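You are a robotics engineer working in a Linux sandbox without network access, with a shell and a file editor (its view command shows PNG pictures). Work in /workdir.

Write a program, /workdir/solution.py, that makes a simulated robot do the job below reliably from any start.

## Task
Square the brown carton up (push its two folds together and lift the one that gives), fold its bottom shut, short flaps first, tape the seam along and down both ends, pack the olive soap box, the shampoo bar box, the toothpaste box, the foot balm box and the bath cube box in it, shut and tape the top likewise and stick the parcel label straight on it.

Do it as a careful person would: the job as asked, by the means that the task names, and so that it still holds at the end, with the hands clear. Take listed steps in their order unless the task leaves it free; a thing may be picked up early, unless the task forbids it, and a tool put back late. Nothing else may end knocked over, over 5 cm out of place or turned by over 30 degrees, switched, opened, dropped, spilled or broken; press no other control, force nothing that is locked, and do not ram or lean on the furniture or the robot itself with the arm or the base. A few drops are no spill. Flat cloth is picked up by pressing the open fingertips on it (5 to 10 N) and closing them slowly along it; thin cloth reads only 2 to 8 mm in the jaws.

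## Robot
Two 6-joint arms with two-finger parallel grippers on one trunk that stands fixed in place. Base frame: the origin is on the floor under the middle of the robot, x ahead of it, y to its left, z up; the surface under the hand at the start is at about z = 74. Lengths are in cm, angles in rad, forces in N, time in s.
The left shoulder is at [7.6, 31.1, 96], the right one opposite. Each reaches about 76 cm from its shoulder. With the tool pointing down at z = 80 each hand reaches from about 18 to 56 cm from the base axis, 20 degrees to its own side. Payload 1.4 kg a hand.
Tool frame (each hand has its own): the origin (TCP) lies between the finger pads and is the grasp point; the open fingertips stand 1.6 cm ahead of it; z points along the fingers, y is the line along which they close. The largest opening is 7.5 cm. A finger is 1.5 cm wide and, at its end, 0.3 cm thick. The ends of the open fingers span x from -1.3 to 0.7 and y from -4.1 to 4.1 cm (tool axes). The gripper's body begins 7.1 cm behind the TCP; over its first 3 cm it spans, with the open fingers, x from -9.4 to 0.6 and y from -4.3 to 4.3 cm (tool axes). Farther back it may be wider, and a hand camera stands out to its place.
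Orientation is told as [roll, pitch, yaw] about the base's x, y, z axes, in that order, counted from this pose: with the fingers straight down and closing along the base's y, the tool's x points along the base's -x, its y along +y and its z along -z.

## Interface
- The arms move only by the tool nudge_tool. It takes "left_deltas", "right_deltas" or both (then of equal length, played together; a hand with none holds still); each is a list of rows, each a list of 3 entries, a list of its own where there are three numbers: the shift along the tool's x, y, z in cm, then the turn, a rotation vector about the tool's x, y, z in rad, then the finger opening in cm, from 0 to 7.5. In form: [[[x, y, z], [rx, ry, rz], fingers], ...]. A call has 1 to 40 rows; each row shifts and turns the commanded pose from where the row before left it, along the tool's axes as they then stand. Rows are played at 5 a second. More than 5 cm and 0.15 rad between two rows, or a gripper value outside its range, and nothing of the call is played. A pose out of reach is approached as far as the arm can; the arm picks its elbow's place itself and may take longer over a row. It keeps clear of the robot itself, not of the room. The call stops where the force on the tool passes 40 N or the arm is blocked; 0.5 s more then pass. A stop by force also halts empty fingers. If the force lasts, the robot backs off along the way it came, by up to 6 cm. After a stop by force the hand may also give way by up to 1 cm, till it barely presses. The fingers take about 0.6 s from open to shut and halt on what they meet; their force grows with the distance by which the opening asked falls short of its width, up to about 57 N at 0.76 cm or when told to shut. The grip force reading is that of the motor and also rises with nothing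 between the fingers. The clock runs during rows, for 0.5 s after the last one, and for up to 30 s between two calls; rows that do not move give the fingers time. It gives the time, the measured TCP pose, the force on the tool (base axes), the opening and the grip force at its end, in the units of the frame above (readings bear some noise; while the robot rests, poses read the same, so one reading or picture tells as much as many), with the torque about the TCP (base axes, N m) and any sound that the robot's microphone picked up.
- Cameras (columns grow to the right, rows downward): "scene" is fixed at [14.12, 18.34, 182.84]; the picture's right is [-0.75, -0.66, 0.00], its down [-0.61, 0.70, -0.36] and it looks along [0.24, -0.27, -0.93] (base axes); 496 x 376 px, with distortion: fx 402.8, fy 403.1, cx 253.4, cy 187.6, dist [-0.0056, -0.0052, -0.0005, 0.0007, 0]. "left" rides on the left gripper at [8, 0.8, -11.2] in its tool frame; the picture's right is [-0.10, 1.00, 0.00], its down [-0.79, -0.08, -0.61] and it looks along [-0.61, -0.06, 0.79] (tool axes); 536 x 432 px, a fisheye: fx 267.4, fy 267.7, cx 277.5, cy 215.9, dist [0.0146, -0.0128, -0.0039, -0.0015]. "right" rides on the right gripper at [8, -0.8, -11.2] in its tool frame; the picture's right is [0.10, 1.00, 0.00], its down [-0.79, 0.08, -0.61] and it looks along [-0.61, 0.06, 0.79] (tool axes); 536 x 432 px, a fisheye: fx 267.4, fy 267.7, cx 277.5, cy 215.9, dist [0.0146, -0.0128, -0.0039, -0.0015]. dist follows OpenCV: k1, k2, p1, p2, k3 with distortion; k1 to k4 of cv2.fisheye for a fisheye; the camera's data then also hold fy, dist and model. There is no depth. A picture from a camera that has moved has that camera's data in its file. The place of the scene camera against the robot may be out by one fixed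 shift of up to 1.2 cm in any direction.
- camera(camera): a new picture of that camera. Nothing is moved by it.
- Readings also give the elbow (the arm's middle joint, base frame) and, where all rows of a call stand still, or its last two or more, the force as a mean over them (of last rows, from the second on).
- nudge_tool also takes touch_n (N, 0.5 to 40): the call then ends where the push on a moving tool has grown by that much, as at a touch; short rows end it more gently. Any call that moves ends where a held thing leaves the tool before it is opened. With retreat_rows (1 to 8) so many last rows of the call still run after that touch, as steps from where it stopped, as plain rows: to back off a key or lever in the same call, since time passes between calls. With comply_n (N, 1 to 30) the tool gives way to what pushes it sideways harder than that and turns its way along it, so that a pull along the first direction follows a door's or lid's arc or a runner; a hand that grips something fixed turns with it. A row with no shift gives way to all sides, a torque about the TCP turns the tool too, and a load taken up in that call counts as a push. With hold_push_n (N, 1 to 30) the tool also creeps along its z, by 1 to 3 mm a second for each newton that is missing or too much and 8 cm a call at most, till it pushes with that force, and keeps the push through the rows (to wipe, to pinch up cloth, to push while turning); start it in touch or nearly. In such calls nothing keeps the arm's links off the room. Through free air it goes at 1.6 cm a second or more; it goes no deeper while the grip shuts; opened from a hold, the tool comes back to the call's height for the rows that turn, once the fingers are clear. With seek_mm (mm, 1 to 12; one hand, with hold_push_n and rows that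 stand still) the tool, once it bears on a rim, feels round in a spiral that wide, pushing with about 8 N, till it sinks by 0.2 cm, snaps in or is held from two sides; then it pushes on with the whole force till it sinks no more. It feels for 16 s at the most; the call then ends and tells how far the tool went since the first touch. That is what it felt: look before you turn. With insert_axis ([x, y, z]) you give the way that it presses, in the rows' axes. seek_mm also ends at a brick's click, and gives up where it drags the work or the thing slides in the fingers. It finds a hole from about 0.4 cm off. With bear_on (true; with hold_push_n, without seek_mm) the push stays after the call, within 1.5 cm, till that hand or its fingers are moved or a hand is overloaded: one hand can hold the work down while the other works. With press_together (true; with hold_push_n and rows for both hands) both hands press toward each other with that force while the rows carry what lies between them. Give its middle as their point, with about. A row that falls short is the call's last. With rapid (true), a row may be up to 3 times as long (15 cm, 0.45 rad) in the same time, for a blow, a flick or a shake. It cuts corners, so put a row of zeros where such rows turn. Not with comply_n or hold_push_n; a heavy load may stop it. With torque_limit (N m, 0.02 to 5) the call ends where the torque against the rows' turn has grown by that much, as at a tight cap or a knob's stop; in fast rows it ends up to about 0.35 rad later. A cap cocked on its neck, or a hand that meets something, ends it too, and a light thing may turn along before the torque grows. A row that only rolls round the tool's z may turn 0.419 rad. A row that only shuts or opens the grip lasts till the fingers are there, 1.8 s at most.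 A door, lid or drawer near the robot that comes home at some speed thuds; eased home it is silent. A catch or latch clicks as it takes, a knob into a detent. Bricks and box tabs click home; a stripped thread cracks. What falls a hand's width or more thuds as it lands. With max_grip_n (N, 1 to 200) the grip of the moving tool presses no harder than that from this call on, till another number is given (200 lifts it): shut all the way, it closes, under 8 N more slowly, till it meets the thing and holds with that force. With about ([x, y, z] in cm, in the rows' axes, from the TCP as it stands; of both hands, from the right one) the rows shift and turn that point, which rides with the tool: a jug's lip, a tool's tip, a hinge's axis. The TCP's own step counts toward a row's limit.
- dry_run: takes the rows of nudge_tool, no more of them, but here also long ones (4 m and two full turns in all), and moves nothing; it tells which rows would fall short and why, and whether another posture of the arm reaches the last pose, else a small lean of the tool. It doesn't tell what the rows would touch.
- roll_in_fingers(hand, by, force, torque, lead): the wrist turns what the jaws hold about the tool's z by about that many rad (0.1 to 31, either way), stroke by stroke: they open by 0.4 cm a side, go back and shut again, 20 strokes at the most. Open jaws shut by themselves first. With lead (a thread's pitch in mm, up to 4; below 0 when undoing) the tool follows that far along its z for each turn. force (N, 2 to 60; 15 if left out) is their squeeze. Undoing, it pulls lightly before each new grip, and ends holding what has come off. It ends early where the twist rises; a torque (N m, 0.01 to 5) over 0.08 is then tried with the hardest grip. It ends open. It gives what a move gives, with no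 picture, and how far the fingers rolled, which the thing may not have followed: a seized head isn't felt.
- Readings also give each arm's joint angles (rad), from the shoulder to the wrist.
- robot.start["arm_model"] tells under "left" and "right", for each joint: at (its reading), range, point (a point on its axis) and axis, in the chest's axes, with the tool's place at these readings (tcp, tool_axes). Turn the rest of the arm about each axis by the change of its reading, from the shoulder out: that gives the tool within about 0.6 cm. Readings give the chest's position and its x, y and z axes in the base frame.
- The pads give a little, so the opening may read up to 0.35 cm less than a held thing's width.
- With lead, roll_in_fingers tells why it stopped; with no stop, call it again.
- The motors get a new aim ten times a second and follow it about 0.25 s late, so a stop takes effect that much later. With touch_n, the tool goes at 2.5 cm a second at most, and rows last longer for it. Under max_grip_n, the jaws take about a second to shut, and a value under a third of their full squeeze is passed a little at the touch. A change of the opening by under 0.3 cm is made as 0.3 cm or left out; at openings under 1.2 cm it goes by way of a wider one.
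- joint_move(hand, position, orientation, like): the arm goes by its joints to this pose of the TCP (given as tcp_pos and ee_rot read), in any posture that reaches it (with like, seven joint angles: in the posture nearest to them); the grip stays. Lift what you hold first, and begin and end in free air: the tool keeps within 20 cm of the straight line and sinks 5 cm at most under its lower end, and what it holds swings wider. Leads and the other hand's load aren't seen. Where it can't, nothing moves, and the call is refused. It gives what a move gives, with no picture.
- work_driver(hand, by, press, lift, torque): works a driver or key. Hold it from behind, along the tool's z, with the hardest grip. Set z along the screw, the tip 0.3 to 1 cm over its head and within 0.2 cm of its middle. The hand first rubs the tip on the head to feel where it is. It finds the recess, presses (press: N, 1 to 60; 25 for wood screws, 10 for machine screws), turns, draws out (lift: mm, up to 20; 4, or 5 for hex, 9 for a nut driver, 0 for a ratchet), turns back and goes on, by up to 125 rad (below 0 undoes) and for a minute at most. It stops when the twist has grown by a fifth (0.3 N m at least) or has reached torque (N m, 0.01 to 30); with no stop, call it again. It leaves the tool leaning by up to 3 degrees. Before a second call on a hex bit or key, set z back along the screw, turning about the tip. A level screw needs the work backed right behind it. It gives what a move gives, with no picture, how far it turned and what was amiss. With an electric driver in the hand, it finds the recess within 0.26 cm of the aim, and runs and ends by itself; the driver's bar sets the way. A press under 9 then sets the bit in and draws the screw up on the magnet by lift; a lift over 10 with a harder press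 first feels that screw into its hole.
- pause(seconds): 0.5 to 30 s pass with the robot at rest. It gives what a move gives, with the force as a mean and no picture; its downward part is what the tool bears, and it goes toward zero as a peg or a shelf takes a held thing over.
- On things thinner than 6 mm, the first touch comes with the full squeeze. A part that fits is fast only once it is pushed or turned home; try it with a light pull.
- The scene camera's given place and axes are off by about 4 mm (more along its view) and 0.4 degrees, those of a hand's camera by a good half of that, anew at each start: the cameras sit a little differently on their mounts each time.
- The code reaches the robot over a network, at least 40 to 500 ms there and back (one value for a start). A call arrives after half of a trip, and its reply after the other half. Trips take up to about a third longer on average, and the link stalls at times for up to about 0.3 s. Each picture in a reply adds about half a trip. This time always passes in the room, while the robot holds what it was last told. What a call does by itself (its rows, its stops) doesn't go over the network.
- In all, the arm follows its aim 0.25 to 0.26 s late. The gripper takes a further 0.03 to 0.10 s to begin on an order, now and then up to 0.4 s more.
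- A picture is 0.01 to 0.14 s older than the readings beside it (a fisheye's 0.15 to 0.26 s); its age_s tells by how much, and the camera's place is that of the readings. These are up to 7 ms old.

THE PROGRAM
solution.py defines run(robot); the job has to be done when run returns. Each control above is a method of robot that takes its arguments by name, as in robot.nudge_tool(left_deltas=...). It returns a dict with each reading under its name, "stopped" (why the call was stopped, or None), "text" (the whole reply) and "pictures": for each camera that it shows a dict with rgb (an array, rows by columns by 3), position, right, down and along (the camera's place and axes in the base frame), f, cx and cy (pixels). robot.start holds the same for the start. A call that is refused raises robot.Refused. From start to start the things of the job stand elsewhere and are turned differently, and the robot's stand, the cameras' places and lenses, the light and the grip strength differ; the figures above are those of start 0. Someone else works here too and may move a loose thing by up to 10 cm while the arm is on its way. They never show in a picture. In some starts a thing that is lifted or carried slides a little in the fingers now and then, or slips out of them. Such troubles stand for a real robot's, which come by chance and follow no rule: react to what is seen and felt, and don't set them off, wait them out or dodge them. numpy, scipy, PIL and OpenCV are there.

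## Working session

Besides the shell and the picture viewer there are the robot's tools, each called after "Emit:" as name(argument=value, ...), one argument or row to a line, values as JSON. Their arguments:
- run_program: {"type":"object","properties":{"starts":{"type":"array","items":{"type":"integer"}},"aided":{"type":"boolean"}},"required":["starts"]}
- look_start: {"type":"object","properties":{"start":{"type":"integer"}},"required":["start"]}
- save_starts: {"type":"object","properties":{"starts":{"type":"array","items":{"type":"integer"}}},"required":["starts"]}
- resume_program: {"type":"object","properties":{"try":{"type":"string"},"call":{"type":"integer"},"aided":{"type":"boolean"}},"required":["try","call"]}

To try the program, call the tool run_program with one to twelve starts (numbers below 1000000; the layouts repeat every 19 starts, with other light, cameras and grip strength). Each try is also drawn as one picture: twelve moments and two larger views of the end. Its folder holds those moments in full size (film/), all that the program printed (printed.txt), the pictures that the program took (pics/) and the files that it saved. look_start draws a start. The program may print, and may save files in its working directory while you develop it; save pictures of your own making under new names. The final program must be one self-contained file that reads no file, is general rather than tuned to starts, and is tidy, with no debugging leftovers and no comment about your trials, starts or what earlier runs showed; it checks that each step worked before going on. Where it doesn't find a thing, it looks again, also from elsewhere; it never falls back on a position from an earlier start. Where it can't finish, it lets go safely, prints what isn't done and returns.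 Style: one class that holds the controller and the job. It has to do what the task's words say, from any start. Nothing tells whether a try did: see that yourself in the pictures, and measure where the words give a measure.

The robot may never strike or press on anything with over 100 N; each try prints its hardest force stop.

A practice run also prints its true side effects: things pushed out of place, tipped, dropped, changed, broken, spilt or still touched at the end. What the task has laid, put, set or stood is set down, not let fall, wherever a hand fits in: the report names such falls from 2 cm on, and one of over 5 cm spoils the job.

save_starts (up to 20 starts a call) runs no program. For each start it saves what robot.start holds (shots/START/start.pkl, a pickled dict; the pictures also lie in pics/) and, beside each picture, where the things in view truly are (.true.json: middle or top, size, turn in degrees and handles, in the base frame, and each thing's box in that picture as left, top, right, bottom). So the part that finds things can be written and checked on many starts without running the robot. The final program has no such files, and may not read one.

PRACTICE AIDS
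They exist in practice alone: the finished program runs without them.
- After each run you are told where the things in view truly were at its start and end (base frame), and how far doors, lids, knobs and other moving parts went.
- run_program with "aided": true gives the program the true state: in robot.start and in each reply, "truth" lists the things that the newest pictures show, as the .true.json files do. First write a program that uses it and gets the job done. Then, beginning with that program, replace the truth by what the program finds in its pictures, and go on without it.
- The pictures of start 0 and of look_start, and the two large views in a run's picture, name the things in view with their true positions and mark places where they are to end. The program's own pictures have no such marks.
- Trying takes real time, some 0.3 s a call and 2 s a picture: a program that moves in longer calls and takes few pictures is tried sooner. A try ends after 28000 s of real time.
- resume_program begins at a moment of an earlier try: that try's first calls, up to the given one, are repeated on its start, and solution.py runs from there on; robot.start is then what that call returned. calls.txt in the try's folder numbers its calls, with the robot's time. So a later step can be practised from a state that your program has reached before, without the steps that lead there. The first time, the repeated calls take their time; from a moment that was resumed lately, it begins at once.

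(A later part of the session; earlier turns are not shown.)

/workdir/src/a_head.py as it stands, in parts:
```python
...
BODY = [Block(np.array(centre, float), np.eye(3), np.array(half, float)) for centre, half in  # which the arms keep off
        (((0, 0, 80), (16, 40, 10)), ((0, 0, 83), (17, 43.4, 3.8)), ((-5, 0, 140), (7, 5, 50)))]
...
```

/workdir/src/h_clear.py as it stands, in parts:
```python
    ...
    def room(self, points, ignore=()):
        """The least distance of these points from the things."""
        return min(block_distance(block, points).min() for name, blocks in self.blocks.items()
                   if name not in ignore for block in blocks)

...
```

```bash
cd /workdir; cat src/h_clear.py
```

```text
    # ---------------------------------------------------------------- making room

    def room(self, points, ignore=()):
        """The least distance of these points from the things."""
        return min(block_distance(block, points).min() for name, blocks in self.blocks.items()
                   if name not in ignore for block in blocks)

    def table_margin(self, points):
        return min(cv2.pointPolygonTest(self.table, (float(x), float(y)), True) for x, y in points)

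    def push_round(self, name):
        """Turns a box that lies crosswise at the end of the arms' reach till it points at a shoulder: one of its ends
        is pushed away, or drawn nearer with the fingers hooked over it."""
        box, pose = self.blocks[name][0], self.poses[name]

        def away(hand):
            return unit((box.centre - SHOULDERS[hand]) * [1, 1, 0])

        def swing(hand, quarter, angle):
            """The box's pivot, the spot to push, the way to push it, and the turn that comes of it."""
            end = turned(UP, 90 * quarter) @ box.R[:, 0]
            turn = angle * np.sign(np.cross(end, away(hand))[2])
            way, length = np.sign(turn) * np.cross(UP, end), box.half[quarter % 2]
            return box.centre - 0.8 * length * end, 1.5 * length * end - box.half[1 - quarter % 2] * way, way, turn

        def cost(hand, *option):
            pivot, _, _, turn = swing(hand, *option)
            self.set_pose(name, [*(pivot + turned(UP, turn) @ (box.centre - pivot))[:2], pose[2] + turn])
            cramped = max(-self.room(outline(self.blocks[name]), (name,)), 0)
            grips = self.box_grips(name, hand, loosely=True) if cramped < 1.7 else []
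            self.set_pose(name, pose)
            return 0.5 * (hand == "right") + (option[1] < 0) + abs(turn) / 100 + 2 * cramped - grips[0][0] if grips else np.inf

        def plan(hand, option, *posture):
            pivot, spot, way, turn = swing(hand, *option)
            R = tilted(*posture, away(hand))
            steps = (((0, 3.5, 4), (0, 2.2, 0.2), (0, 0.1, 0.2), (0.5, 0.1, 0.2), (1, 0.1, 0.2), (1, 2, 0.5), (1, 3, 4))
                     if option[1] > 0 else ((0, 0, 4), (0, 1.4, 2), (0, 1.4, 0.2), (0.5, 1.6, 0), (1, 1.6, 0), (1, 2, 2), (1, 2, 4)))
            return [fingertip(pivot + turned(UP, share * turn) @ (spot - off * way) + z * UP, R, 0.0) for share, off, z in steps]

        pushing = choices(graded((90, 180, 270)), graded(range(40, 71, 10), 50, 60), graded((-15, 0, 15), 0, 50))
        hooking = choices(graded((180,)), graded(range(35, 56, 5), 35, 30), graded((0,)))
        found = []
        for hand in SIDE:
            swings = itertools.product((0, 1, 2, 3) if box.half[0] < 3 else (0, 2), (-50, -35, 20, 35, 50, 65))
            options = [(price + more, (option, *posture)) for option in swings if (price := cost(hand, *option)) < np.inf
                       for more, posture in (pushing if option[1] > 0 else hooking)]
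            found += [(score, hand, aims) for score, _, aims in self.ranked(hand, plan, sorted(options), (name,), enough=1.0)]
        if not found:
            raise NoWay(f"there is no way to reach the {name}")
        _, hand, aims = max(found, key=lambda f: f[0])
        self.park(OTHER[hand])
        self.travel(**{hand: aims[0]})
        self.move(**{hand: aims[1:]}, step=1.2)
        self.locate(name)

    def draw_nearer(self, name):
        """Presses on a far box and draws it over the table toward the left shoulder."""
        box = self.blocks[name][0]
        homeward, start = unit((SHOULDERS["left"] - box.centre) * [1, 1, 0]), self.room(outline([box]), (name,))

        def cost(shift):
            way = [outline([box._replace(centre=box.centre + share * shift)]) for share in (0.2, 0.4, 0.6, 0.8, 1)]
            room, far = min(self.room(points, (name,)) for points in way), np.hypot(*(box.centre + shift - SHOULDERS["left"])[:2])
            if room < min(start, 0.7) or far > self.far(name) - 3 or self.table_margin(way[-1][:, :2]) < 1:
                return np.inf
            return max(far - 54, 0) / 4 + max(2.5 - room, 0) / 2 + np.linalg.norm(shift) / 20

        def plan(hand, shift, share, spin, lean):
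            away = unit((box.centre - SHOULDERS[hand]) * [1, 1, 0])
            spot = box.centre + box.half[2] * UP - share * away / np.max(np.abs(away @ box.R)[:2] / (box.half[:2] - 1.1))
            R, pull = tilted(spin, lean, 0, away), 1.8 * unit(shift) - 5 * UP
            return [fingertip(spot + t * np.array(shift) + z * UP, R, 0.0, push) for t, z, push in
                    ((0, 3, None), (0, 0, -5 * UP), (0.1, 0, pull), (0.55, 0, pull), (1, 0, pull), (1, 0, None), (1, 3, None))]

        shifts = [length * turned(UP, turn) @ homeward for length in (6, 10, 14, 18) for turn in range(-60, 61, 15)]
        shifts = sorted((price, tuple(shift)) for shift in shifts if (price := cost(shift)) < np.inf)[:8]
        options = choices(shifts, graded((0, 0.5, 1), 0, 1.5), graded(self.SPINS), graded(range(30, 61, 5), 30, 40))
        hand, option = self.choose(SIDE, plan, options, "reach the " + name, ignore=(name,), need=0.2, enough=1.0)
        aims = plan(hand, *option)
        self.park(OTHER[hand])
        self.travel(**{hand: aims[0]})
        self.move(**{hand: aims[1]}, step=1.0)
        self.dbg("pressed", hand)  #dbg
        self.move(**{hand: aims[2:-2]}, step=1.2, rest=1)
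        self.dbg("drawn", hand)  #dbg
        self.move(**{hand: aims[-2:]}, step=1.5)
        self.set_pose(name, self.poses[name] + option[0])
        self.locate(name)

    SPINS = (0, 90, 270)

    def topple(self, name):
        """Pushes over a box that has come to stand on edge."""
        nearer = min(SIDE, key=lambda hand: np.linalg.norm(self.blocks[name][0].centre - SHOULDERS[hand]))
        if self.look_at(nearer, self.blocks[name][0].centre, 26):
            self.confirm(name, nearer)
        box = self.blocks[name][0]
        if self.sizes[name] == BOXES[name]:
            return

        def cost(side):
            fallen = box._replace(centre=box.centre + side * (box.half[2] + 2.5) * box.R[:, 1], half=box.half[[0, 2, 2]])
            points = outline([fallen], 3.0)
            return max(2 - self.room(points, (name,)), 0) + max(3 - self.table_margin(points[:, :2]), 0)

        def plan(_, side, *posture):
            way = side * box.R[:, 1]
            spot = box.centre + (box.half[2] - 0.9) * UP - box.half[1] * way
            return [fingertip(spot + ahead * way + z * UP, tilted(*posture, way), 0.0)
                    for ahead, z in ((-2.5, 4), (-2.5, 0), (5.5, 0), (3.5, 4))]

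        options = choices([(cost(side), side) for side in (1, -1)], graded(range(0, 360, 45)),
                          graded(range(0, 61, 15), 30, 40), graded(range(-50, 51, 25), 0, 80))
        hand, option = self.choose(SIDE, plan, options, "lay the " + name + " flat", ignore=(name,))
        aims = plan(hand, *option)
        self.park(OTHER[hand])
        self.travel(**{hand: aims[0]})
        self.move(**{hand: aims[1:]}, step=1.2)
        self.locate(name)

    def fetch(self, name, within=68):
        """Brings a box beside the site and so near to the left shoulder, if need be by way of the right hand."""
        for _ in range(5):
            places = self.free_places("left", name, within)
            if not places:
                break
            with contextlib.suppress(NoWay):
                return self.put_aside("left", name, places)
            self.park("left")
            far = self.far(name)
            if far > 52:
                with contextlib.suppress(NoWay):
                    self.put_aside("right", name, self.free_places("right", name, far - 3))
                    self.park("right")
                    continue
            elif self.box_grips(name, "left"):
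                break
            self.push_round(name)
        raise NoWay(f"there is no way to bring the {name} beside the site")

    def far(self, name):
        return np.linalg.norm(self.poses[name][:2] - SHOULDERS["left"][:2])

    def work_room(self):
        """The room that the work on the carton takes."""
        sweep = self.flat_sweep(self.flat_place(("gun", *BOXES))) if self.carton.shear < 10 else []
        return [*SITE, *sweep]

    def in_the_way(self, name, site):
        return name in self.blocks and name not in self.packed and (
            min(block_distance(block, outline(self.blocks[name])).min() for block in site) < 0 or self.far(name) > 69)

    def clear_site(self, wait=False):
        """Moves the boxes that are in the carton's way, and brings far ones nearer where there is room."""
        site = self.work_room()
        for name in sorted(set(BOXES) - set(self.packed), key=self.far):
            if self.sizes[name] != BOXES[name]:
                self.topple(name)
            must = self.in_the_way(name, site)
            try:
                if must or self.far(name) > 58:
                    self.fetch(name, 68 if must or not self.box_grips(name, "left", loosely=True) else 56)
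            except NoWay:
                if must and not wait:
                    raise

    @staticmethod
    def flat_sweep(pose):
        """The room that the flat carton and the hands at its folds take up."""
        return moved([level_block(0, 0, 78, (39, 26, 8)), level_block(0, 3, 78, (54, 12, 8))], *pose)

    def flat_cost(self, pose, ignore=()):
        """How ill a pose suits the flat carton for being squared up."""
        (place, yaw), u = self.site("flat"), heading(pose[2])
        off = (pose - [*place, yaw + 2.0 * (pose[0] - place[0])]) / [4.0, 6.0, 7.0]
        reach = self.solved("left", [fingertip([*pose[:2], TABLE] - 22 * u, leaning(u, 30, np.cross(u, UP)))])[1][0]
        cramped = max(2.0 - self.room(outline(self.flat_sweep(pose)), (*CARTON, *ignore)), 0)
        return off @ off + cramped ** 2 + (max(0.35 - reach, 0) / 0.15) ** 2

    def flat_place(self, ignore=()):
        place, yaw = self.site("flat")
        return min((np.array([*place + [x, y], yaw + 2.0 * x + turn]) for x in (-3.5, -2, 0, 2) for y in range(-4, 11, 2)
                    for turn in (-4, 0, 4)), key=lambda pose: self.flat_cost(pose, ignore))

    def place_flat(self):
        """Brings the flat carton to where both hands reach its folds. Where it lags, the hands aim beyond."""
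        best = self.flat_place(BOXES)
        for k in range(5):
            self.locate("flat")
            if self.flat_cost(self.poses["flat"], BOXES) < self.flat_cost(best, BOXES) + 1.2 + 0.3 * k:
                return
            goal = best + np.clip(0.6 * k * (best - self.poses["flat"]), [-2, -2, -4], [2, 2, 4])
            self.slide_carton(goal[:2], goal[2])
        self.locate("flat")

    def slide_carton(self, place, yaw):
        """Presses on the flat or the shut carton with both hands and slides it to a place, round what is in the way,
        or as far toward it as the arms reach."""
        start, shut = self.carton, self.carton.shut
        top, drag = (self.seam()[0][2], 3.0) if shut else (TABLE + 3 * CARD, 2.2)
        shift, swing = np.array([*(place - start.centre[:2]), 0.0]), wrapped(yaw - bearing(start.R[:, 0]))

        def slid(x, y, turn):
            return start._replace(centre=start.centre + shift * [x, y, 0], R=turned(UP, turn * swing) @ start.R)

        def way(via):
            return [slid(*shares) for shares in (*np.linspace(0, via, 4)[1:], *np.linspace(via, 1, 4)[1:])]

        def worth(via):
            rooms = [min(self.room(outline(panels(tube)), CARTON), 3.0) for tube in way(via)]
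            return sum(rooms) - np.abs(np.array(via) - 0.5).sum()

        stages = way(max(itertools.product((0.5, 0.0, 1.0), repeat=3), key=worth))

        def plan(hand, along, aside, *posture):
            def pressing(tube, z, push):
                spot = tube.centre - SIDE[hand] * along * tube.R[:, 0] + aside * np.cross(UP, tube.R[:, 0])
                R = tube.R @ start.R.T @ tilted(*posture, 0, heading(-40 * SIDE[hand]))
                return fingertip([*spot[:2], top + z], R, 2.0, -push * UP)

            aims = [pressing(tube, 0, 7) for tube in (start, *stages)]
            pulls = [b._replace(push=b.push + drag * unit(b.p + b.R @ TIP - a.p - a.R @ TIP + 1e-6))
                     for a, b in itertools.pairwise(aims)]
            return [pressing(start, 4, 0), aims[0], *pulls, aims[-1], pressing(stages[-1], 0, 0), pressing(stages[-1], 4, 0)]

        alongs, asides = ([np.copysign(9, -start.R[1, 0])], (-5, 0, 5)) if shut else (range(0, 17, 4), (-5, 0, 5, 10))
        options = choices(graded(alongs, 12, 30), graded(asides, 0, 25),
                          graded((0, 180)) + [(0.3, 90), (0.3, 270)], graded(range(-20, 51, 10), 0, 60))
        while True:
            try:
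                chosen = self.choose_pair(plan, options, "slide the carton", CARTON, count=30, need=0.0, enough=0.0)
                break
            except NoWay:
                if len(stages) < 3:
                    raise
                del stages[-2:]
        aims = {hand: plan(hand, *chosen[hand]) for hand in SIDE}
        self.approach(**{hand: aims[hand][0] for hand in SIDE})
        self.move(**{hand: aims[hand][1] for hand in SIDE}, step=1.5)
        self.dbg("pressed", *SIDE)  #dbg
        self.move(**{hand: aims[hand][2:-3] for hand in SIDE}, step=1.5, rest=2)
        self.dbg("slid", *SIDE)  #dbg
        self.move(**{hand: aims[hand][-3:] for hand in SIDE}, step=1.5)
        self.note(stages[-1])
        if not shut:
            self.poses["flat"] = np.array([*stages[-1].centre[:2], bearing(stages[-1].R[:, 0])])
```

```bash
cd /workdir
cat src/a_head.py
```

```text
"""Makes up a flat carton, tapes its bottom, packs five boxes, tapes its top and labels it."""
import contextlib
import functools
import itertools
import re
from collections import namedtuple

import cv2
import numpy as np
from scipy import ndimage
from scipy.optimize import least_squares, minimize
from scipy.spatial.transform import Rotation

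# ---- the robot (cm, N, rad; angles whose names end in _deg or that go to `turned` are degrees) ----
UP = np.array([0.0, 0.0, 1.0])
AHEAD = np.array([1.0, 0.0, 0.0])
SIDE = {"left": 1.0, "right": -1.0}
OTHER = {"left": "right", "right": "left"}
TOOL_DOWN = np.diag([-1.0, 1.0, -1.0])
LIMITS = np.array([[-2.58, 3.01], [-1.53, 2.05], [0.04, 3.05], [-1.53, 1.53], [0.04, 3.10], [-2.05, 2.05]])
STIFFNESS = np.array([80.0, 80.0, 80.0, 10.0, 10.0, 10.0]) * 100  # N cm / rad
MOST_LEAD = 11.0  # how far a command may lie beyond the tool before the arm counts as blocked
PARKED = np.array([-1.25, -0.1, 1.5, 1.35, 1.57, 0.0])
WORKING = np.array([0.0, 0.5, 1.7, 0.8, 1.57, 0.0])
SHOULDERS = {hand: np.array([6.0, 30.0 * side, 96.0]) for hand, side in SIDE.items()}
TIP = np.array([-0.25, 0.0, 1.6])  # between the fingertips, tool axes
CAMERA = np.array([8.0, 0.0, -11.2])
TABLE = 74.0

# An arm: which side it is on, its shoulder, its true less its read joint angles, and how far its camera sits from
# its given place (tool axes).
Arm = namedtuple("Arm", "side shoulder offsets eye")
AS_READ = {hand: Arm(side, SHOULDERS[hand], np.zeros(6), np.zeros(3)) for hand, side in SIDE.items()}
# A tool pose with the finger opening, and the force that the tool is to put on things at its point `at`.
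Aim = namedtuple("Aim", "p R gap push at", defaults=(None,) * 5)
Block = namedtuple("Block", "centre R half")
Load = namedtuple("Load", "balls centre weight")
# The carton: the middle of its walls; axes along its length, its width and up to the flaps that are next to be shut;
# the angle between its walls; whether the other end is shut; how far the next flaps are bent in, side by side.
Tube = namedtuple("Tube", "centre R shear shut flaps")
PLATE = Block(np.array([5.0, 0.0, 83.5]), np.eye(3), np.array([10.5, 40.5, 5.5]))  # on which the arms stand
BODY = [Block(np.array(centre, float), np.eye(3), np.array(half, float)) for centre, half in  # which the arms keep off
        (((0, 0, 80), (16, 40, 10)), ((0, 0, 83), (17, 43.4, 3.8)), ((-5, 0, 140), (7, 5, 50)))]

# The postures (spin, forward, sideways) in which a hand's camera looks at the flat carton, where, and from how far.
SIGHTINGS = ((180, 0, 0, 0, 0, 28), (120, 0, -25, 5, 6, 25), (90, 15, 0, -4, -4, 30), (90, 45, 25, 6, 0, 26),
             (150, 30, 25, 8, -4, 26), (180, -15, 0, 6, 10, 24), (210, 30, -25, 8, 12, 26), (270, 45, -25, 3, -3, 27),
             (270, 15, 0, -5, 6, 30), (240, 0, 25, 0, 0, 26), (180, 15, 0, 12, 20, 32))

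# ---- the things ----
LONG, WIDE, FLAP, CARD = 11.5, 8.0, 8.0, 0.35  # the carton's half length and half width inside, a flap, the card
HINGE = (4.7, 5.1)  # the creases of the short and the long flaps, from the middle of the walls
CARTON = ("carton", "walls", "short flaps", "long flaps")
BOXES = {"olive soap box": (8.2, 5.4, 3.0), "shampoo bar box": (5.8, 5.6, 3.0), "toothpaste box": (12.5, 3.6, 3.0),
         "foot balm box": (5.2, 5.0, 3.6), "bath cube box": (8.5, 4.6, 3.2)}
# Where the boxes go, in this order: how far toward the carton's left end, on which side of its middle, the inner
# edge's distance from that, how far the box leans when it is let go, and on how high a box it lies.
PLACES = {"shampoo bar box": (-7.3, 1, 1.0, 24, 0), "foot balm box": (-7.5, -1, 0.7, 14, 0),
          "olive soap box": (0.7, 1, 1.1, 22, 0), "bath cube box": (0.6, -1, 0.7, 12, 0),
          "toothpaste box": (-3.5, 1, 1.6, 12, 3.0)}
GUN_GRIP = np.array([-5.6, -1.66, -0.3])  # in the gun's axes: x to its nose, y to its roll, z off its side plate
GUN_ROLLER = np.array([14.15, -4.8, 0.0])
GUN_BALLS = np.array([(x, -1.66, 0, 1.8) for x in (-14, -11.5, -9)] + [(14.15, -4.8, z, 1.2) for z in (-1.7, 0, 1.7)]
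                     + [(3.7 + 2.6 * np.cos(a), 1.05 + 2.6 * np.sin(a), 0, 2.8) for a in np.arange(6) * np.pi / 3]
                     + [(10.5, -3.3, z, 1.6) for z in (-1.4, 1.4)])
# Where the carton lies or stands, and its yaw: to be squared up, for its short flaps, for the tape, to be packed.
SITES = {"flat": (44.5, -11.0, -98), "fold": (41.0, -4.0, -90), "tape": (39.7, -7.0, -33), "pack": (40.0, 0.0, -41)}
SITE = [Block(np.array([x, y, TABLE]), Rotation.from_euler("z", yaw, degrees=True).as_matrix(), np.array([*half, 10.0]))
        for x, y, yaw, half in ((0, -33, 0, (50, 50)), (0, -44, 0, (61, 50)), (50, 6, 45, (7.8, 7.8)))]  # kept free for that
LABEL = (11.4, 7.6, 0.02)


class Trouble(Exception):
    """A step that could not be done."""


class NoWay(Trouble):
    """A step for which the arms have no posture; nothing has been moved."""


def unit(v):
    v = np.asarray(v, float)
    return v / np.linalg.norm(v, axis=-1, keepdims=True)


def turned(axis, degrees):
    return cv2.Rodrigues(unit(axis) * np.radians(degrees))[0]


def rotvec(R):
    return Rotation.from_matrix(R).as_rotvec()


def heading(degrees):
    return np.array([np.cos(np.radians(degrees)), np.sin(np.radians(degrees)), 0.0])


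def bearing(v):
    return float(np.degrees(np.arctan2(v[1], v[0])))


def wrapped(degrees, period=360.0):
    return (degrees + period / 2) % period - period / 2


def frame(z, x):
    """Axes with this z, and x as near the given one as can be."""
    z = unit(z)
    x = unit(np.asarray(x, float) - np.dot(x, z) * z)
    return np.column_stack([x, np.cross(z, x), z])


def leaning(toward, degrees, x):
    """Axes of a tool that points down, but by so many degrees toward a level direction."""
    return frame(unit(toward) * np.sin(np.radians(degrees)) - UP * np.cos(np.radians(degrees)), x)


def tilted(spin, forward, sideways, ahead=AHEAD):
    """Axes of a tool with its x spun from a level direction, that points so far along it and to the left of it."""
    down = frame(-UP, turned(UP, spin) @ ahead)
    return turned(ahead, sideways) @ turned(np.cross(ahead, UP), forward) @ down


def blended(a, b, t):
    return a @ cv2.Rodrigues(rotvec(a.T @ b) * t)[0]


def graded(values, best=0.0, per=np.inf):
    """Values to choose from, each with a cost that grows away from the best."""
    return [(abs(value - best) / per, value) for value in values]


def choices(*lists):
    return sorted(((sum(cost for cost, _ in pick), tuple(value for _, value in pick))
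                   for pick in itertools.product(*lists)), key=lambda choice: choice[0])


FLAP_POSTURES = choices(graded(range(90, 271, 15), 180, 300), graded(range(0, 51, 10), 40, 50),
                        graded(range(-45, 46, 15), 0, 60))


def fingertip(point, R, gap=None, push=None, at=TIP):
    """The aim that puts the tool's point `at` on `point`."""
    return Aim(np.asarray(point, float) - R @ at, R, gap, push, at)


def dot(a, b):
    return np.sum(a * b, axis=-1)


def inverse_kinematics(arm, p, R):
    """Joint angles for tool poses, and how far they are from any limit (below zero: out of reach)."""
    s, x, z = arm.side, R[..., 0], R[..., 2]
    w = p - 4.4 * x - 16.62 * z - arm.shoulder
    swing = np.arctan2(w[..., 1], w[..., 0])
    out = np.stack([np.cos(swing), np.sin(swing), 0 * swing], -1)
    pitch = (np.arctan2(dot(z, out), z[..., 2]) + np.pi / 2) % (2 * np.pi) - np.pi / 2
    r = dot(w, out) - 2.0 - 7.4 * np.sin(pitch)
    h = w[..., 2] - 7.4 * np.cos(pitch)
    upper, fore, crank = 26.4, np.hypot(6.0, 24.5), np.arctan2(6.0, 24.5)
    span = np.hypot(r, h)
    bend = np.arccos(np.clip((span ** 2 - upper ** 2 - fore ** 2) / (2 * upper * fore), -1, 1))
    shoulder = np.arctan2(r, h) - np.arctan2(fore * np.sin(bend), upper + fore * np.cos(bend))
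    across = np.cos(pitch)[..., None] * out - np.sin(pitch)[..., None] * UP
    q = np.stack([-s * swing, shoulder, bend + crank, pitch - shoulder - bend - crank,
                  np.arccos(np.clip(-s * dot(z, np.cross(UP, out)), -1, 1)),
                  -s * np.arctan2(dot(np.cross(across, x), z), dot(across, x))], -1) - arm.offsets
    stretch = np.minimum((upper + fore - span) / 10, 0.64 * (q[..., 2] - crank) * np.abs(q[..., 2] - crank))
    stops = np.minimum(q - LIMITS[:, 0], LIMITS[:, 1] - q).min(-1)
    return q, np.minimum.reduce([stops, stretch, np.sin(q[..., 4]) - 0.12])


def chain(arm, q):
    """Points and axes of the six joints, and the tool's pose, for joint angles."""
    s, q = arm.side, (q + arm.offsets)[..., None]
    swing = -s * q[..., 0, :]
    out = np.concatenate([np.cos(swing), np.sin(swing), 0 * swing], -1)
    side = np.cross(UP, out)

    def along(angle):
        return np.sin(angle) * out + np.cos(angle) * UP

    fore = q[..., 1, :] + q[..., 2, :]
    pitch = fore + q[..., 3, :]
    base = arm.shoulder + 0 * out
    shoulder = base + 2 * out
    elbow = shoulder + 26.4 * along(q[..., 1, :])
    knuckle = elbow + 24.5 * along(fore) - 6 * along(fore + np.pi / 2)
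    wrist = knuckle + 7.4 * along(pitch)
    across = along(pitch + np.pi / 2)
    z = -s * np.cos(q[..., 4, :]) * side + np.sin(q[..., 4, :]) * along(pitch)
    x = np.cos(q[..., 5, :]) * across - s * np.sin(q[..., 5, :]) * np.cross(z, across)
    points = np.stack([base, shoulder, elbow, knuckle, wrist, wrist], -2)
    axes = np.stack([-s * UP + 0 * out, side, side, side, -s * across, -s * z], -2)
    return points, axes, wrist + 4.4 * x + 16.62 * z, np.stack([x, np.cross(z, x), z], -1)


def joint_torques(arm, q, point, force):
    points, axes = chain(arm, q)[:2]
    return np.cross(axes, point - points) @ force


def hand_balls(gap):
    """The gripper with its camera as balls (x, y, z, radius) in tool axes."""
    balls = [(-4.4, 0, z, 3.0) for z in (-11.5, -14.5, -17.5)]
    balls += [(x, y, -8.0, 1.6) for x in (-7.9, -5.6, -3.2, -0.9) for y in (-3.3, -1.1, 1.1, 3.3)]
    balls += [(9.0, 0, -11.7, 1.8), (6.5, 0, -12.5, 1.2), (4.0, 0, -13.0, 1.5), (1.2, 0, -13.5, 1.9)]
    for z, back, thick in ((1.3, -1.1, 0.4), (0.2, -1.9, 0.7), (-1.0, -3.0, 1.0), (-2.4, -4.3, 1.5),
                           (-4.0, -5.9, 2.3), (-5.6, -8.6, 3.0)):
        r = thick / 2
        for x in np.linspace(back + r, 0.6 - r, 2 if z > 0 else 3):
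            balls += [(x, side * (gap / 2 + r), z, r) for side in (-1, 1)]
    return np.array(balls)


def arm_balls(arm, q, tool):
    """Centres and radii of balls that cover an arm and what is given in its tool axes."""
    points, axes, p, R = chain(arm, q)
    shoulder, elbow, knuckle, wrist = (points[..., k, :] for k in (1, 2, 3, 4))
    outward = arm.side * axes[..., 4, :]
    crank = np.cross(unit(knuckle - elbow), axes[..., 2, :])
    links = [(shoulder + (elbow - shoulder) * t, 4.5) for t in (0.4, 0.6, 0.8, 1.0)]
    links += [(elbow + (knuckle - elbow) * t + crank * 5 * (1 - t), 4.0) for t in (0.15, 0.35, 0.55, 0.7, 0.85, 1.0)]
    links += [(wrist, 3.7), (wrist + 4.0 * outward, 3.9), (wrist + 7.0 * outward, 3.9)]
    centres = np.concatenate([np.stack([c for c, _ in links], -2),
                              p[..., None, :] + tool[:, :3] @ np.swapaxes(R, -1, -2)], -2)
    return centres, np.concatenate([[r for _, r in links], tool[:, 3]])


def block_distance(block, points):
    beyond = np.abs((points - block.centre) @ block.R) - block.half
    return np.linalg.norm(np.maximum(beyond, 0), axis=-1) + np.minimum(beyond.max(-1), 0)


def body_gap(aim, blocks):
    """How far the gripper's body keeps from these blocks."""
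    balls = hand_balls(aim.gap)
    balls = balls[balls[:, 2] < -6]
    return min((block_distance(block, aim.p + balls[:, :3] @ aim.R.T) - balls[:, 3]).min() for block in blocks)


def side_of(tube, k):
    """The middle of a wall's upper crease, and the way out of the wall. Sides 0 and 2 are the carton's ends."""
    slant = heading(tube.shear)
    sign = 1 if k < 2 else -1
    out = sign * (np.array([0.0, 1.0, 0.0]) if k % 2 else np.cross(slant, UP))
    middle = sign * (WIDE * slant if k % 2 else LONG * AHEAD) + out * CARD / 2
    return tube.centre + tube.R @ (middle + HINGE[k % 2] * UP), tube.R @ out


def flap_of(tube, k, bent=None, end=1):
    """A flap at the upper end (1) or the lower one (-1)."""
    crease, out = side_of(tube, k)
    axis = end * tube.R[:, 2]
    R = turned(np.cross(out, axis), tube.flaps[k] if bent is None else bent) @ frame(axis, out)
    crease = crease + (1 - end) * HINGE[k % 2] * axis
    return Block(crease + R[:, 2] * FLAP / 2, R, np.array([CARD / 2, (WIDE, LONG)[k % 2] - CARD, FLAP / 2]))


def panels(tube):
    """The four walls, the four lower flaps and the four upper ones."""
    walls = [Block(crease - HINGE[k % 2] * tube.R[:, 2], frame(tube.R[:, 2], out),
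                   np.array([CARD / 2, (WIDE, LONG)[k % 2], HINGE[k % 2]]))
             for k, (crease, out) in enumerate(side_of(tube, k) for k in range(4))]
    return walls + [flap_of(tube, k, 90 * tube.shut, -1) for k in range(4)] + [flap_of(tube, k) for k in range(4)]


def corners(blocks):
    signs = np.array(list(itertools.product((-1, 1), repeat=3)))
    return np.vstack([block.centre + (signs * block.half) @ block.R.T for block in blocks])


def on_table(tube, lift=0.0):
    return tube._replace(centre=tube.centre + (TABLE + lift - corners(panels(tube))[:, 2].min()) * UP)


def tumbled(tube):
    """The other ways in which a carton can rest when it has rolled over its long edges."""
    ways = [on_table(tube._replace(R=turned(tube.R[:, 0], angle) @ tube.R)) for angle in (90, 180, 270)]
    return [way for way in ways if tube.shut or way.R[2, 2] > -0.5]


def part_shut(tube):
    """A standing carton with its upper flaps at each stage of being shut."""
    first, second = (bent if 50 < bent < 105 else 90 for bent in tube.flaps[::2])
    stages = [(0, 0, 0, 0), (first, 0, second, 0), (90, 50, 90, 0), (90, 0, 90, 50), (90, 50, 90, 50), (90, 90, 90, 90)]
    return [on_table(tube._replace(flaps=flaps)) for flaps in stages]


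def outline(blocks, step=2.0):
    """Points along all edges of these blocks."""
    points = []
    for block in blocks:
        for axis in range(3):
            line = np.linspace(-1, 1, int(2 * block.half[axis] / step) + 2)
            grid = np.meshgrid(*(line if k == axis else (-1, 1) for k in range(3)))
            points.append(block.centre + (np.stack(grid, -1).reshape(-1, 3) * block.half) @ block.R.T)
    return np.vstack(points)
```

```bash
cd /workdir; cat src/c_motion.py
```

```text
class CartonPacker:
    """The controller of the two arms, and the job."""

    def __init__(self, robot):
        self.robot = robot
        self.last = robot.start
        self.random = np.random.default_rng(1)
        self.held, self.carrying = dict.fromkeys(SIDE), dict.fromkeys(SIDE)
        self.arms = dict(AS_READ)
        self.aim, self.sent = {hand: Aim(gap=self.opening(hand)) for hand in SIDE}, {}
        for hand in SIDE:
            self.take_up(hand)
            self.sent[hand] = self.command(hand, self.aim[hand])
        self.blocks, self.scene_shift, self.body_margin = {}, np.zeros(3), 0.0
        self.carton = self.table = self.spots = self.gun_home = None
        self.poses, self.sizes, self.parked, self.packed = {}, dict(BOXES), dict.fromkeys(SIDE, PARKED), []
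        self.tries, self.creased, self.roller_offset, self.roller_trim = 0, False, 0.0, 0.0

    # ---------------------------------------------------------------- moving the arms

    def read_joints(self, hand):
        R = Rotation.from_euler("xyz", self.last[hand + "_ee_rot"]).as_matrix() @ TOOL_DOWN
        return inverse_kinematics(AS_READ[hand], np.array(self.last[hand + "_tcp_pos"], float), R)[0]

    def pose(self, hand):
        """The tool's pose, as far as it is known."""
        return chain(self.arms[hand], self.read_joints(hand))[2:]

    def point(self, hand, at=TIP):
        p, R = self.pose(hand)
        return p + R @ at

    def opening(self, hand):
        return float(self.last[hand + "_finger_gap"])

    def take_up(self, hand):
        """Goes on from where the hand stands."""
        self.aim[hand] = Aim(*self.pose(hand), self.aim[hand].gap, np.zeros(3), TIP)

    def start_afresh(self, hand):
        """Sets the robot's own commanded pose, which a stop leaves unknown, to where the hand stands."""
        self.take_up(hand)
        self.sent[hand] = p, R = self.command(hand, self.aim[hand])
        with contextlib.suppress(self.robot.Refused):
            self.robot.joint_move(hand=hand, position=p.tolist(), like=self.last[hand + "_joint angles"],
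                                  orientation=Rotation.from_matrix(R @ TOOL_DOWN.T).as_euler("xyz").tolist())

    def command(self, hand, aim):
        """The pose to ask for, so that the soft joints give the aim under its push and the held weight."""
        arm, load, torque = self.arms[hand], self.held[hand], np.zeros(6)
        q = inverse_kinematics(arm, aim.p, aim.R)[0]
        if aim.push is not None and np.any(aim.push):
            torque += joint_torques(arm, q, aim.p + aim.R @ (TIP if aim.at is None else aim.at), aim.push)
        if load:
            torque += joint_torques(arm, q, aim.p + aim.R @ load.centre, load.weight * UP)
        if torque.any():
            torque *= min(1.0, MOST_LEAD / max(np.linalg.norm(chain(arm, q + torque / STIFFNESS)[2] - aim.p), 1.0))
        return chain(AS_READ[hand], q + torque / STIFFNESS)[2:]

    def felt(self, hand, at=TIP):
        """The force that the tool puts on things at its point `at`, from how far the joints have given."""
        arm, load, q, (p, R) = self.arms[hand], self.held[hand], self.read_joints(hand), self.pose(hand)
        torque = (inverse_kinematics(AS_READ[hand], *self.sent[hand])[0] - q) * STIFFNESS
        if load:
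            torque -= joint_torques(arm, q, p + R @ load.centre, load.weight * UP)
        trust = 1 / np.array([50.0, 50.0, 50.0, 8.0, 8.0, 8.0])
        levers = joint_torques(arm, q, p + R @ at, np.eye(3))
        return np.linalg.lstsq(levers * trust[:, None], torque * trust, rcond=None)[0]

    def completed(self, hand, path):
        """The path from the present aim on, with what each aim leaves open filled in."""
        full = [self.aim[hand]]
        for aim in [path] if isinstance(path, Aim) else path:
            before = full[-1]
            full.append(Aim(before.p if aim.p is None else np.asarray(aim.p, float),
                            before.R if aim.R is None else aim.R,
                            before.gap if aim.gap is None else aim.gap,
                            np.zeros(3) if aim.push is None else np.asarray(aim.push, float),
                            before.at if aim.at is None else aim.at))
        return full

    @staticmethod
    def between(a, b, t):
        R = blended(a.R, b.R, t)
        point = (1 - t) * (a.p + a.R @ b.at) + t * (b.p + b.R @ b.at)
        return Aim(point - R @ b.at, R, b.gap, (1 - t) * a.push + t * b.push, b.at)

    def move(self, left=None, right=None, step=3.0, turn=0.11, rest=0, **options):
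        """Takes one hand or both through their aims, leg by leg together."""
        paths = {hand: self.completed(hand, path) for hand, path in (("left", left), ("right", right))
                 if path is not None}
        legs = max(len(path) for path in paths.values()) - 1
        counts = np.ones(legs, int)
        for hand, path in paths.items():
            path += [path[-1]] * (legs + 1 - len(path))
            poses = [self.sent[hand]] + [self.command(hand, aim) for aim in path[1:]]
            for k, (a, b) in enumerate(zip(poses, poses[1:])):
                size = max(np.linalg.norm(b[0] - a[0]) / step, np.linalg.norm(rotvec(a[1].T @ b[1])) / turn)
                counts[k] = max(counts[k], int(np.ceil(size - 1e-6)))
        rows = {}
        for hand, path in paths.items():
            aims = [self.between(a, b, (k + 1) / n) for a, b, n in zip(path, path[1:], counts) for k in range(n)]
            rows[hand] = [(aim, self.command(hand, aim)) for aim in aims + [aims[-1]] * rest]
            if min(self.reach(hand, *zip(*(pose for _, pose in rows[hand]))), self.solved(hand, aims)[1].min()) < -0.005:
                raise Trouble(f"the {hand} arm does not reach far enough")
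        for first in range(0, int(counts.sum()) + rest, 40):
            if self.play({hand: r[first:first + 40] for hand, r in rows.items()}, options):
                return False
        return True

    def play(self, rows, options):
        """One call of the robot. Tells whether it ended early."""
        deltas = {}
        for hand, steps in rows.items():
            p, R = self.sent[hand]
            deltas[hand + "_deltas"] = []
            for aim, (next_p, next_R) in steps:
                shift, twist = R.T @ (next_p - p), rotvec(R.T @ next_R)
                shift *= min(1.0, 4.95 / max(np.linalg.norm(shift), 1e-9))
                twist *= min(1.0, 0.149 / max(np.linalg.norm(twist), 1e-9))
                deltas[hand + "_deltas"].append([shift.tolist(), twist.tolist(), min(float(aim.gap), 7.5)])
                p, R = p + R @ shift, R @ Rotation.from_rotvec(twist).as_matrix()
            self.aim[hand], self.sent[hand] = steps[-1][0], (p, R)
        self.last = self.robot.nudge_tool(**deltas, **options)
        short, stop = re.search(r".*out of reach.*", self.last["text"]), self.last["stopped"] or ""
        lost = [(hand, self.carrying[hand][0]) for hand in SIDE if self.carrying[hand] and f"({hand} hand): the held" in stop]
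        for hand, _ in lost:
            self.held[hand] = self.carrying[hand] = None
        self.body_margin += 0.7 * bool(short and "body" in short.group())
        for hand in SIDE if stop else rows if short else ():
            self.start_afresh(hand)
        if lost or short:
            raise Trouble(f"the {lost[0][1]} has slipped out of the fingers" if lost else "a move fell short: " + short.group())
        return bool(stop)

    def wait(self, seconds):
        self.last = self.robot.pause(seconds=seconds)

    def fingers(self, hand, gap, rest=3, **options):
        self.move(**{hand: self.aim[hand]._replace(gap=gap)}, rest=rest, **options)

    def come_down(self, hand):
        """Makes up for the height that the joints' friction has left a hand short of its aim."""
        high = self.pose(hand)[0][2] - self.aim[hand].p[2]
        if high > 0.6:
            with contextlib.suppress(Trouble):
                self.move(**{hand: self.shifted(hand, -min(high, 1.5) * UP)})
            print("      came down", F([high, self.pose(hand)[0][2] - self.aim[hand].p[2] - min(high, 1.5)], 2))  #dbg

    def shifted(self, hand, by, gap=None):
        """The present aim, shifted and without its push."""
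        return Aim(self.aim[hand].p + by, self.aim[hand].R, gap)

    # ---------------------------------------------------------------- keeping clear of things

    def tool_balls(self, hand, gap=None):
        load = self.held[hand]
        if load:
            return np.vstack([hand_balls(self.opening(hand)), load.balls])
        return hand_balls(self.aim[hand].gap if gap is None else gap)

    @contextlib.contextmanager
    def unloaded(self, hand):
        """For planning how to set down what a hand holds."""
        load, self.held[hand] = self.held[hand], None
        try:
            yield
        finally:
            self.held[hand] = load

    def solved(self, hand, aims):
        """The joint angles for these aims, and how far they are from any limit."""
        return inverse_kinematics(self.arms[hand], np.array([aim.p for aim in aims]), np.array([aim.R for aim in aims]))

    @staticmethod
    def reach(hand, places, axes):
        """How far from any limit these commands keep."""
        return inverse_kinematics(AS_READ[hand], np.array(places), np.array(axes))[1].min()

    def joints(self, hand):
        return self.solved(hand, [self.aim[hand]])[0][0]

    def arms_apart(self, hand, q, other_q, gap=None, other_gap=None):
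        mine, my_radii = arm_balls(self.arms[hand], q, self.tool_balls(hand, gap))
        its, its_radii = arm_balls(self.arms[OTHER[hand]], other_q, self.tool_balls(OTHER[hand], other_gap))
        squares = (dot(mine, mine)[..., :, None] + dot(its, its)[..., None, :]
                   - 2 * mine @ np.swapaxes(its, -1, -2))
        return (np.sqrt(np.maximum(squares, 0)) - my_radii[:, None] - its_radii).min((-1, -2)) - 1.5

    def clearance(self, hand, q, gap=None, ignore=()):
        """The least distance of the arm at these joint angles from the table, the things and the robot."""
        tool = self.tool_balls(hand, gap)
        (centres, radii), read = arm_balls(self.arms[hand], q, tool), arm_balls(AS_READ[hand], q, tool)[0]
        distance = np.minimum.reduce([block_distance(block, read) for block in BODY]) - self.body_margin
        if "table" not in ignore:
            distance = np.minimum(distance, centres[..., 2] - TABLE)
        for name, blocks in self.blocks.items():
            if name not in ignore:
                for block in blocks:
                    distance = np.minimum(distance, block_distance(block, centres))
        least = (distance - radii).min(-1)
        own = np.linalg.norm(read[..., 13:, None, :] - read[..., None, :8, :], axis=-1)
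        least = np.minimum(least, (own - radii[13:, None] - radii[:8]).min((-1, -2)) + 1.0)
        least = np.minimum(least, (np.linalg.norm(read[..., 10:, :] - SHOULDERS[hand], axis=-1) - radii[10:]).min(-1) - 7.0)
        if "arm" not in ignore:
            least = np.minimum(least, self.arms_apart(hand, q, self.joints(OTHER[hand]), gap))
        return least

    def rate(self, hand, aims, ignore=(), gap=None):
        """How well the arm reaches all these aims (rad), and how clear it keeps there (cm)."""
        q, margins = self.solved(hand, aims)
        reach = margins.min()
        if len(q) > 1 and np.abs(np.diff(q[:, 3:], axis=0)).max() > 2.0:
            reach = -1.0
        if reach < 0.02:
            return reach, -99.0
        if any(aim.push is not None for aim in aims):
            reach = min(reach, self.reach(hand, *zip(*(self.command(hand, aim) for aim in aims))))
        return reach, self.clearance(hand, q, aims[0].gap if gap is None else gap, ignore).min()

    def ranked(self, hand, plan, options, ignore=(), need=0.3, enough=2.5, count=1):
        """The options whose aims, as `plan` gives them, cost least, are well reached and keep clear."""
        found = []
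        for cost, option in options:
            if len(found) == count and -cost <= found[-1][0]:
                break
            aims = plan(hand, *option)
            reach, clear = self.rate(hand, aims, ignore)
            if reach > 0.03 and clear >= need:
                found.append((-cost - 4 * max(0.25 - reach, 0) - 0.5 * max(enough - clear, 0), option, aims))
                found = sorted(found, key=lambda f: -f[0])[:count]
        return found

    def choose(self, hands, plan, options, what, **rules):
        """The best hand and option."""
        found = [(score, hand, option) for hand in hands
                 for score, option, _ in self.ranked(hand, plan, options, **rules)]
        if not found:
            raise NoWay(f"there is no way to {what}")
        print("   choose", what, re.sub(r"np.float64.([-0-9]+(.[0-9]{1,2})?)[0-9]*.", r"\1", str(found)))  #dbg
        return max(found, key=lambda f: f[0])[1:]

    def choose_pair(self, plan, options, what, ignore=(), count=12, **rules):
        """An option for each hand, such that the arms keep apart while they go through them together."""
        options = options if isinstance(options, dict) else dict.fromkeys(SIDE, options)
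        found = {hand: [(score, option, self.solved(hand, aims)[0], aims[0].gap) for score, option, aims in
                        self.ranked(hand, plan, options[hand], (*ignore, "arm"), count=count, **rules)] for hand in SIDE}
        best, best_score = None, -np.inf
        for left, right in itertools.product(found["left"], found["right"]):
            if left[0] + right[0] > best_score:
                apart = self.arms_apart("left", left[2], right[2], left[3], right[3]).min()
                score = left[0] + right[0] - 0.5 * max(2.0 - apart, 0)
                if apart > 0 and score > best_score:
                    best, best_score = {"left": left[1], "right": right[1]}, score
        if not best:
            raise NoWay(f"there is no way to {what}")
        print("   pair", what, round(best_score, 2), best, [F(self.rate(h, plan(h, *best[h]), (*ignore, "arm")), 2) for h in SIDE])  #dbg
        return best

    def route(self, hand, goal, gap, ignore):
        """Joint angles of a free way from where the arm is to the goal."""
        start = self.joints(hand)
        at_ends = self.clearance(hand, np.array([start, goal]), gap, ignore)

        def line(a, b):
            return np.linspace(a, b, int(np.abs(b - a).max() / 0.04) + 2)

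        def spare(q):
            off = np.abs(q[:, None] - np.array([start, goal])).max(-1)
            return self.clearance(hand, q, gap, ignore) - np.minimum(3.0, (at_ends - 0.3 + 4 * off).min(-1))

        def free(a, b):
            return spare(line(a, b)).min() >= 0

        straight = line(start, goal)
        arch = np.abs(np.sin(np.linspace(0, np.pi, len(straight))))[:, None] ** 0.6 * [0, -1, 0, 0, 0, 0]
        ways = [way for way in (straight + rise * min(len(straight) / 15, 1) * arch for rise in (0, 0.14, 0.3))
                if spare(way).min() >= 0 and way[:, 1].min() > LIMITS[1, 0]]
        if ways:
            return max(ways, key=lambda way: np.minimum(spare(way), 4.0).mean())
        usual = np.array([[-1.6, -0.9, 0.3, -9, 0.3, -9], [1.3, 1.2, 2.4, 9, 2.8, 9], start, goal])
        low = np.maximum(LIMITS[:, 0] + 0.05, usual.min(0))
        high = np.minimum(LIMITS[:, 1] - 0.05, usual.max(0) + 0.15)
        trees = [[(start, None)], [(goal, None)]]
        for k in range(1500):
            tree, facing = trees[k % 2], trees[1 - k % 2]
            target = self.random.uniform(low, high)
            if k % 4 < 2:
                near = tree[self.random.integers(len(tree))][0]
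                target = np.clip(near + self.random.normal([0, -0.25, -0.1, 0.1, 0, 0], 0.25), low, high)
            parent = min(tree, key=lambda node: np.linalg.norm(node[0] - target))
            q = parent[0] + (target - parent[0]) * min(1.0, 0.7 / np.linalg.norm(target - parent[0]))
            if not free(parent[0], q):
                continue
            tree.append((q, parent))
            across = min(facing, key=lambda node: np.linalg.norm(node[0] - q))
            if free(q, across[0]):
                halves = []
                for node in (tree[-1], across)[::1 if k % 2 == 0 else -1]:
                    halves.append([])
                    while node:
                        halves[-1].append(node[0])
                        node = node[1]
                way = np.vstack([line(a, b)[:-1] for a, b in itertools.pairwise(halves[0][::-1] + halves[1])] + [goal])
                for _ in range(30):
                    a, b = sorted(self.random.integers(len(way), size=2))
                    if b > a + 2 and free(way[a], way[b]):
                        way = np.vstack([way[:a], line(way[a], way[b]), way[b + 1:]])
                return way
        raise Trouble(f"the {hand} arm finds no free way")

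    def paced(self, hand, way, count=None):
        """So many joint angles along a way, a row each, that the tool goes evenly and slows down at the end."""
        p, R = chain(self.arms[hand], way)[2:]
        turns = np.linalg.norm(rotvec(np.swapaxes(R[:-1], 1, 2) @ R[1:]), axis=1)
        sizes = np.maximum.reduce([np.linalg.norm(np.diff(p, axis=0), axis=1) / 3.8, turns / 0.125,
                                   np.abs(np.diff(way, axis=0)).max(1) / 0.2])
        gone = np.concatenate([[0], np.cumsum(sizes + 1e-6)])
        steps = np.cumsum([*np.ones(max((count or int(gone[-1]) + 3) - 3, 0)), 0.6, 0.3, 0.1])
        marks = gone[-1] * steps / steps[-1]
        return np.column_stack([np.interp(marks, gone, angles) for angles in way.T])

    def travel(self, left=None, right=None, ignore=(), rest=0):
        """Takes one hand or both through free air to their aims."""
        aims = {hand: self.completed(hand, aim)[-1] for hand, aim in (("left", left), ("right", right))
                if aim is not None}
        goals = {}
        for hand, aim in aims.items():
            goals[hand], margin = inverse_kinematics(self.arms[hand], aim.p, aim.R)
            if margin < 0:
                raise Trouble(f"the {hand} arm does not reach far enough")
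        gaps = {hand: max(aim.gap, self.aim[hand].gap) for hand, aim in aims.items()}
        both = len(aims) == 2
        ways = {hand: self.route(hand, goals[hand], gaps[hand], tuple(ignore) + ("arm",) * both) for hand in aims}
        count = max(len(self.paced(hand, way)) for hand, way in ways.items())
        ways = {hand: self.paced(hand, way, count) for hand, way in ways.items()}
        if both:
            apart = self.arms_apart("left", ways["left"], ways["right"])
            if apart.min() < min(3.0, apart[0] - 0.3, apart[-1] - 0.3):
                order = sorted(aims, key=lambda h: -self.arms_apart(h, goals[h], self.joints(OTHER[h])))
                for hand in order:
                    self.travel(**{hand: aims[hand]}, ignore=ignore, rest=rest)
                return
        paths = {hand: [Aim(p, R, aims[hand].gap, None, np.zeros(3)) for p, R in zip(*chain(self.arms[hand], way)[2:])]
                 for hand, way in ways.items()}
        if not self.move(**paths, step=4.9, turn=0.148, rest=rest):
            nearly = all(np.abs(self.joints(hand) - goals[hand]).max() < 0.2 for hand in aims)
            if not (nearly and self.move(**aims, step=1.0, turn=0.04, rest=rest)):
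                raise Trouble("an arm met something on its way")

    def is_parked(self, hand):
        return np.abs(self.joints(hand) - self.parked[hand]).max() < 0.1

    def park(self, *hands):
        away = [hand for hand in hands or SIDE if not self.is_parked(hand)]
        if away:
            self.travel(**{hand: Aim(*chain(self.arms[hand], self.parked[hand])[2:]) for hand in away})
        for hand in away:
            if np.linalg.norm(self.pose(hand)[0] - self.aim[hand].p) > 2.5:
                self.wait(1)
                print("!! RESYNC", hand, F(self.pose(hand)[0] - self.aim[hand].p))  #dbg
                self.start_afresh(hand)
```

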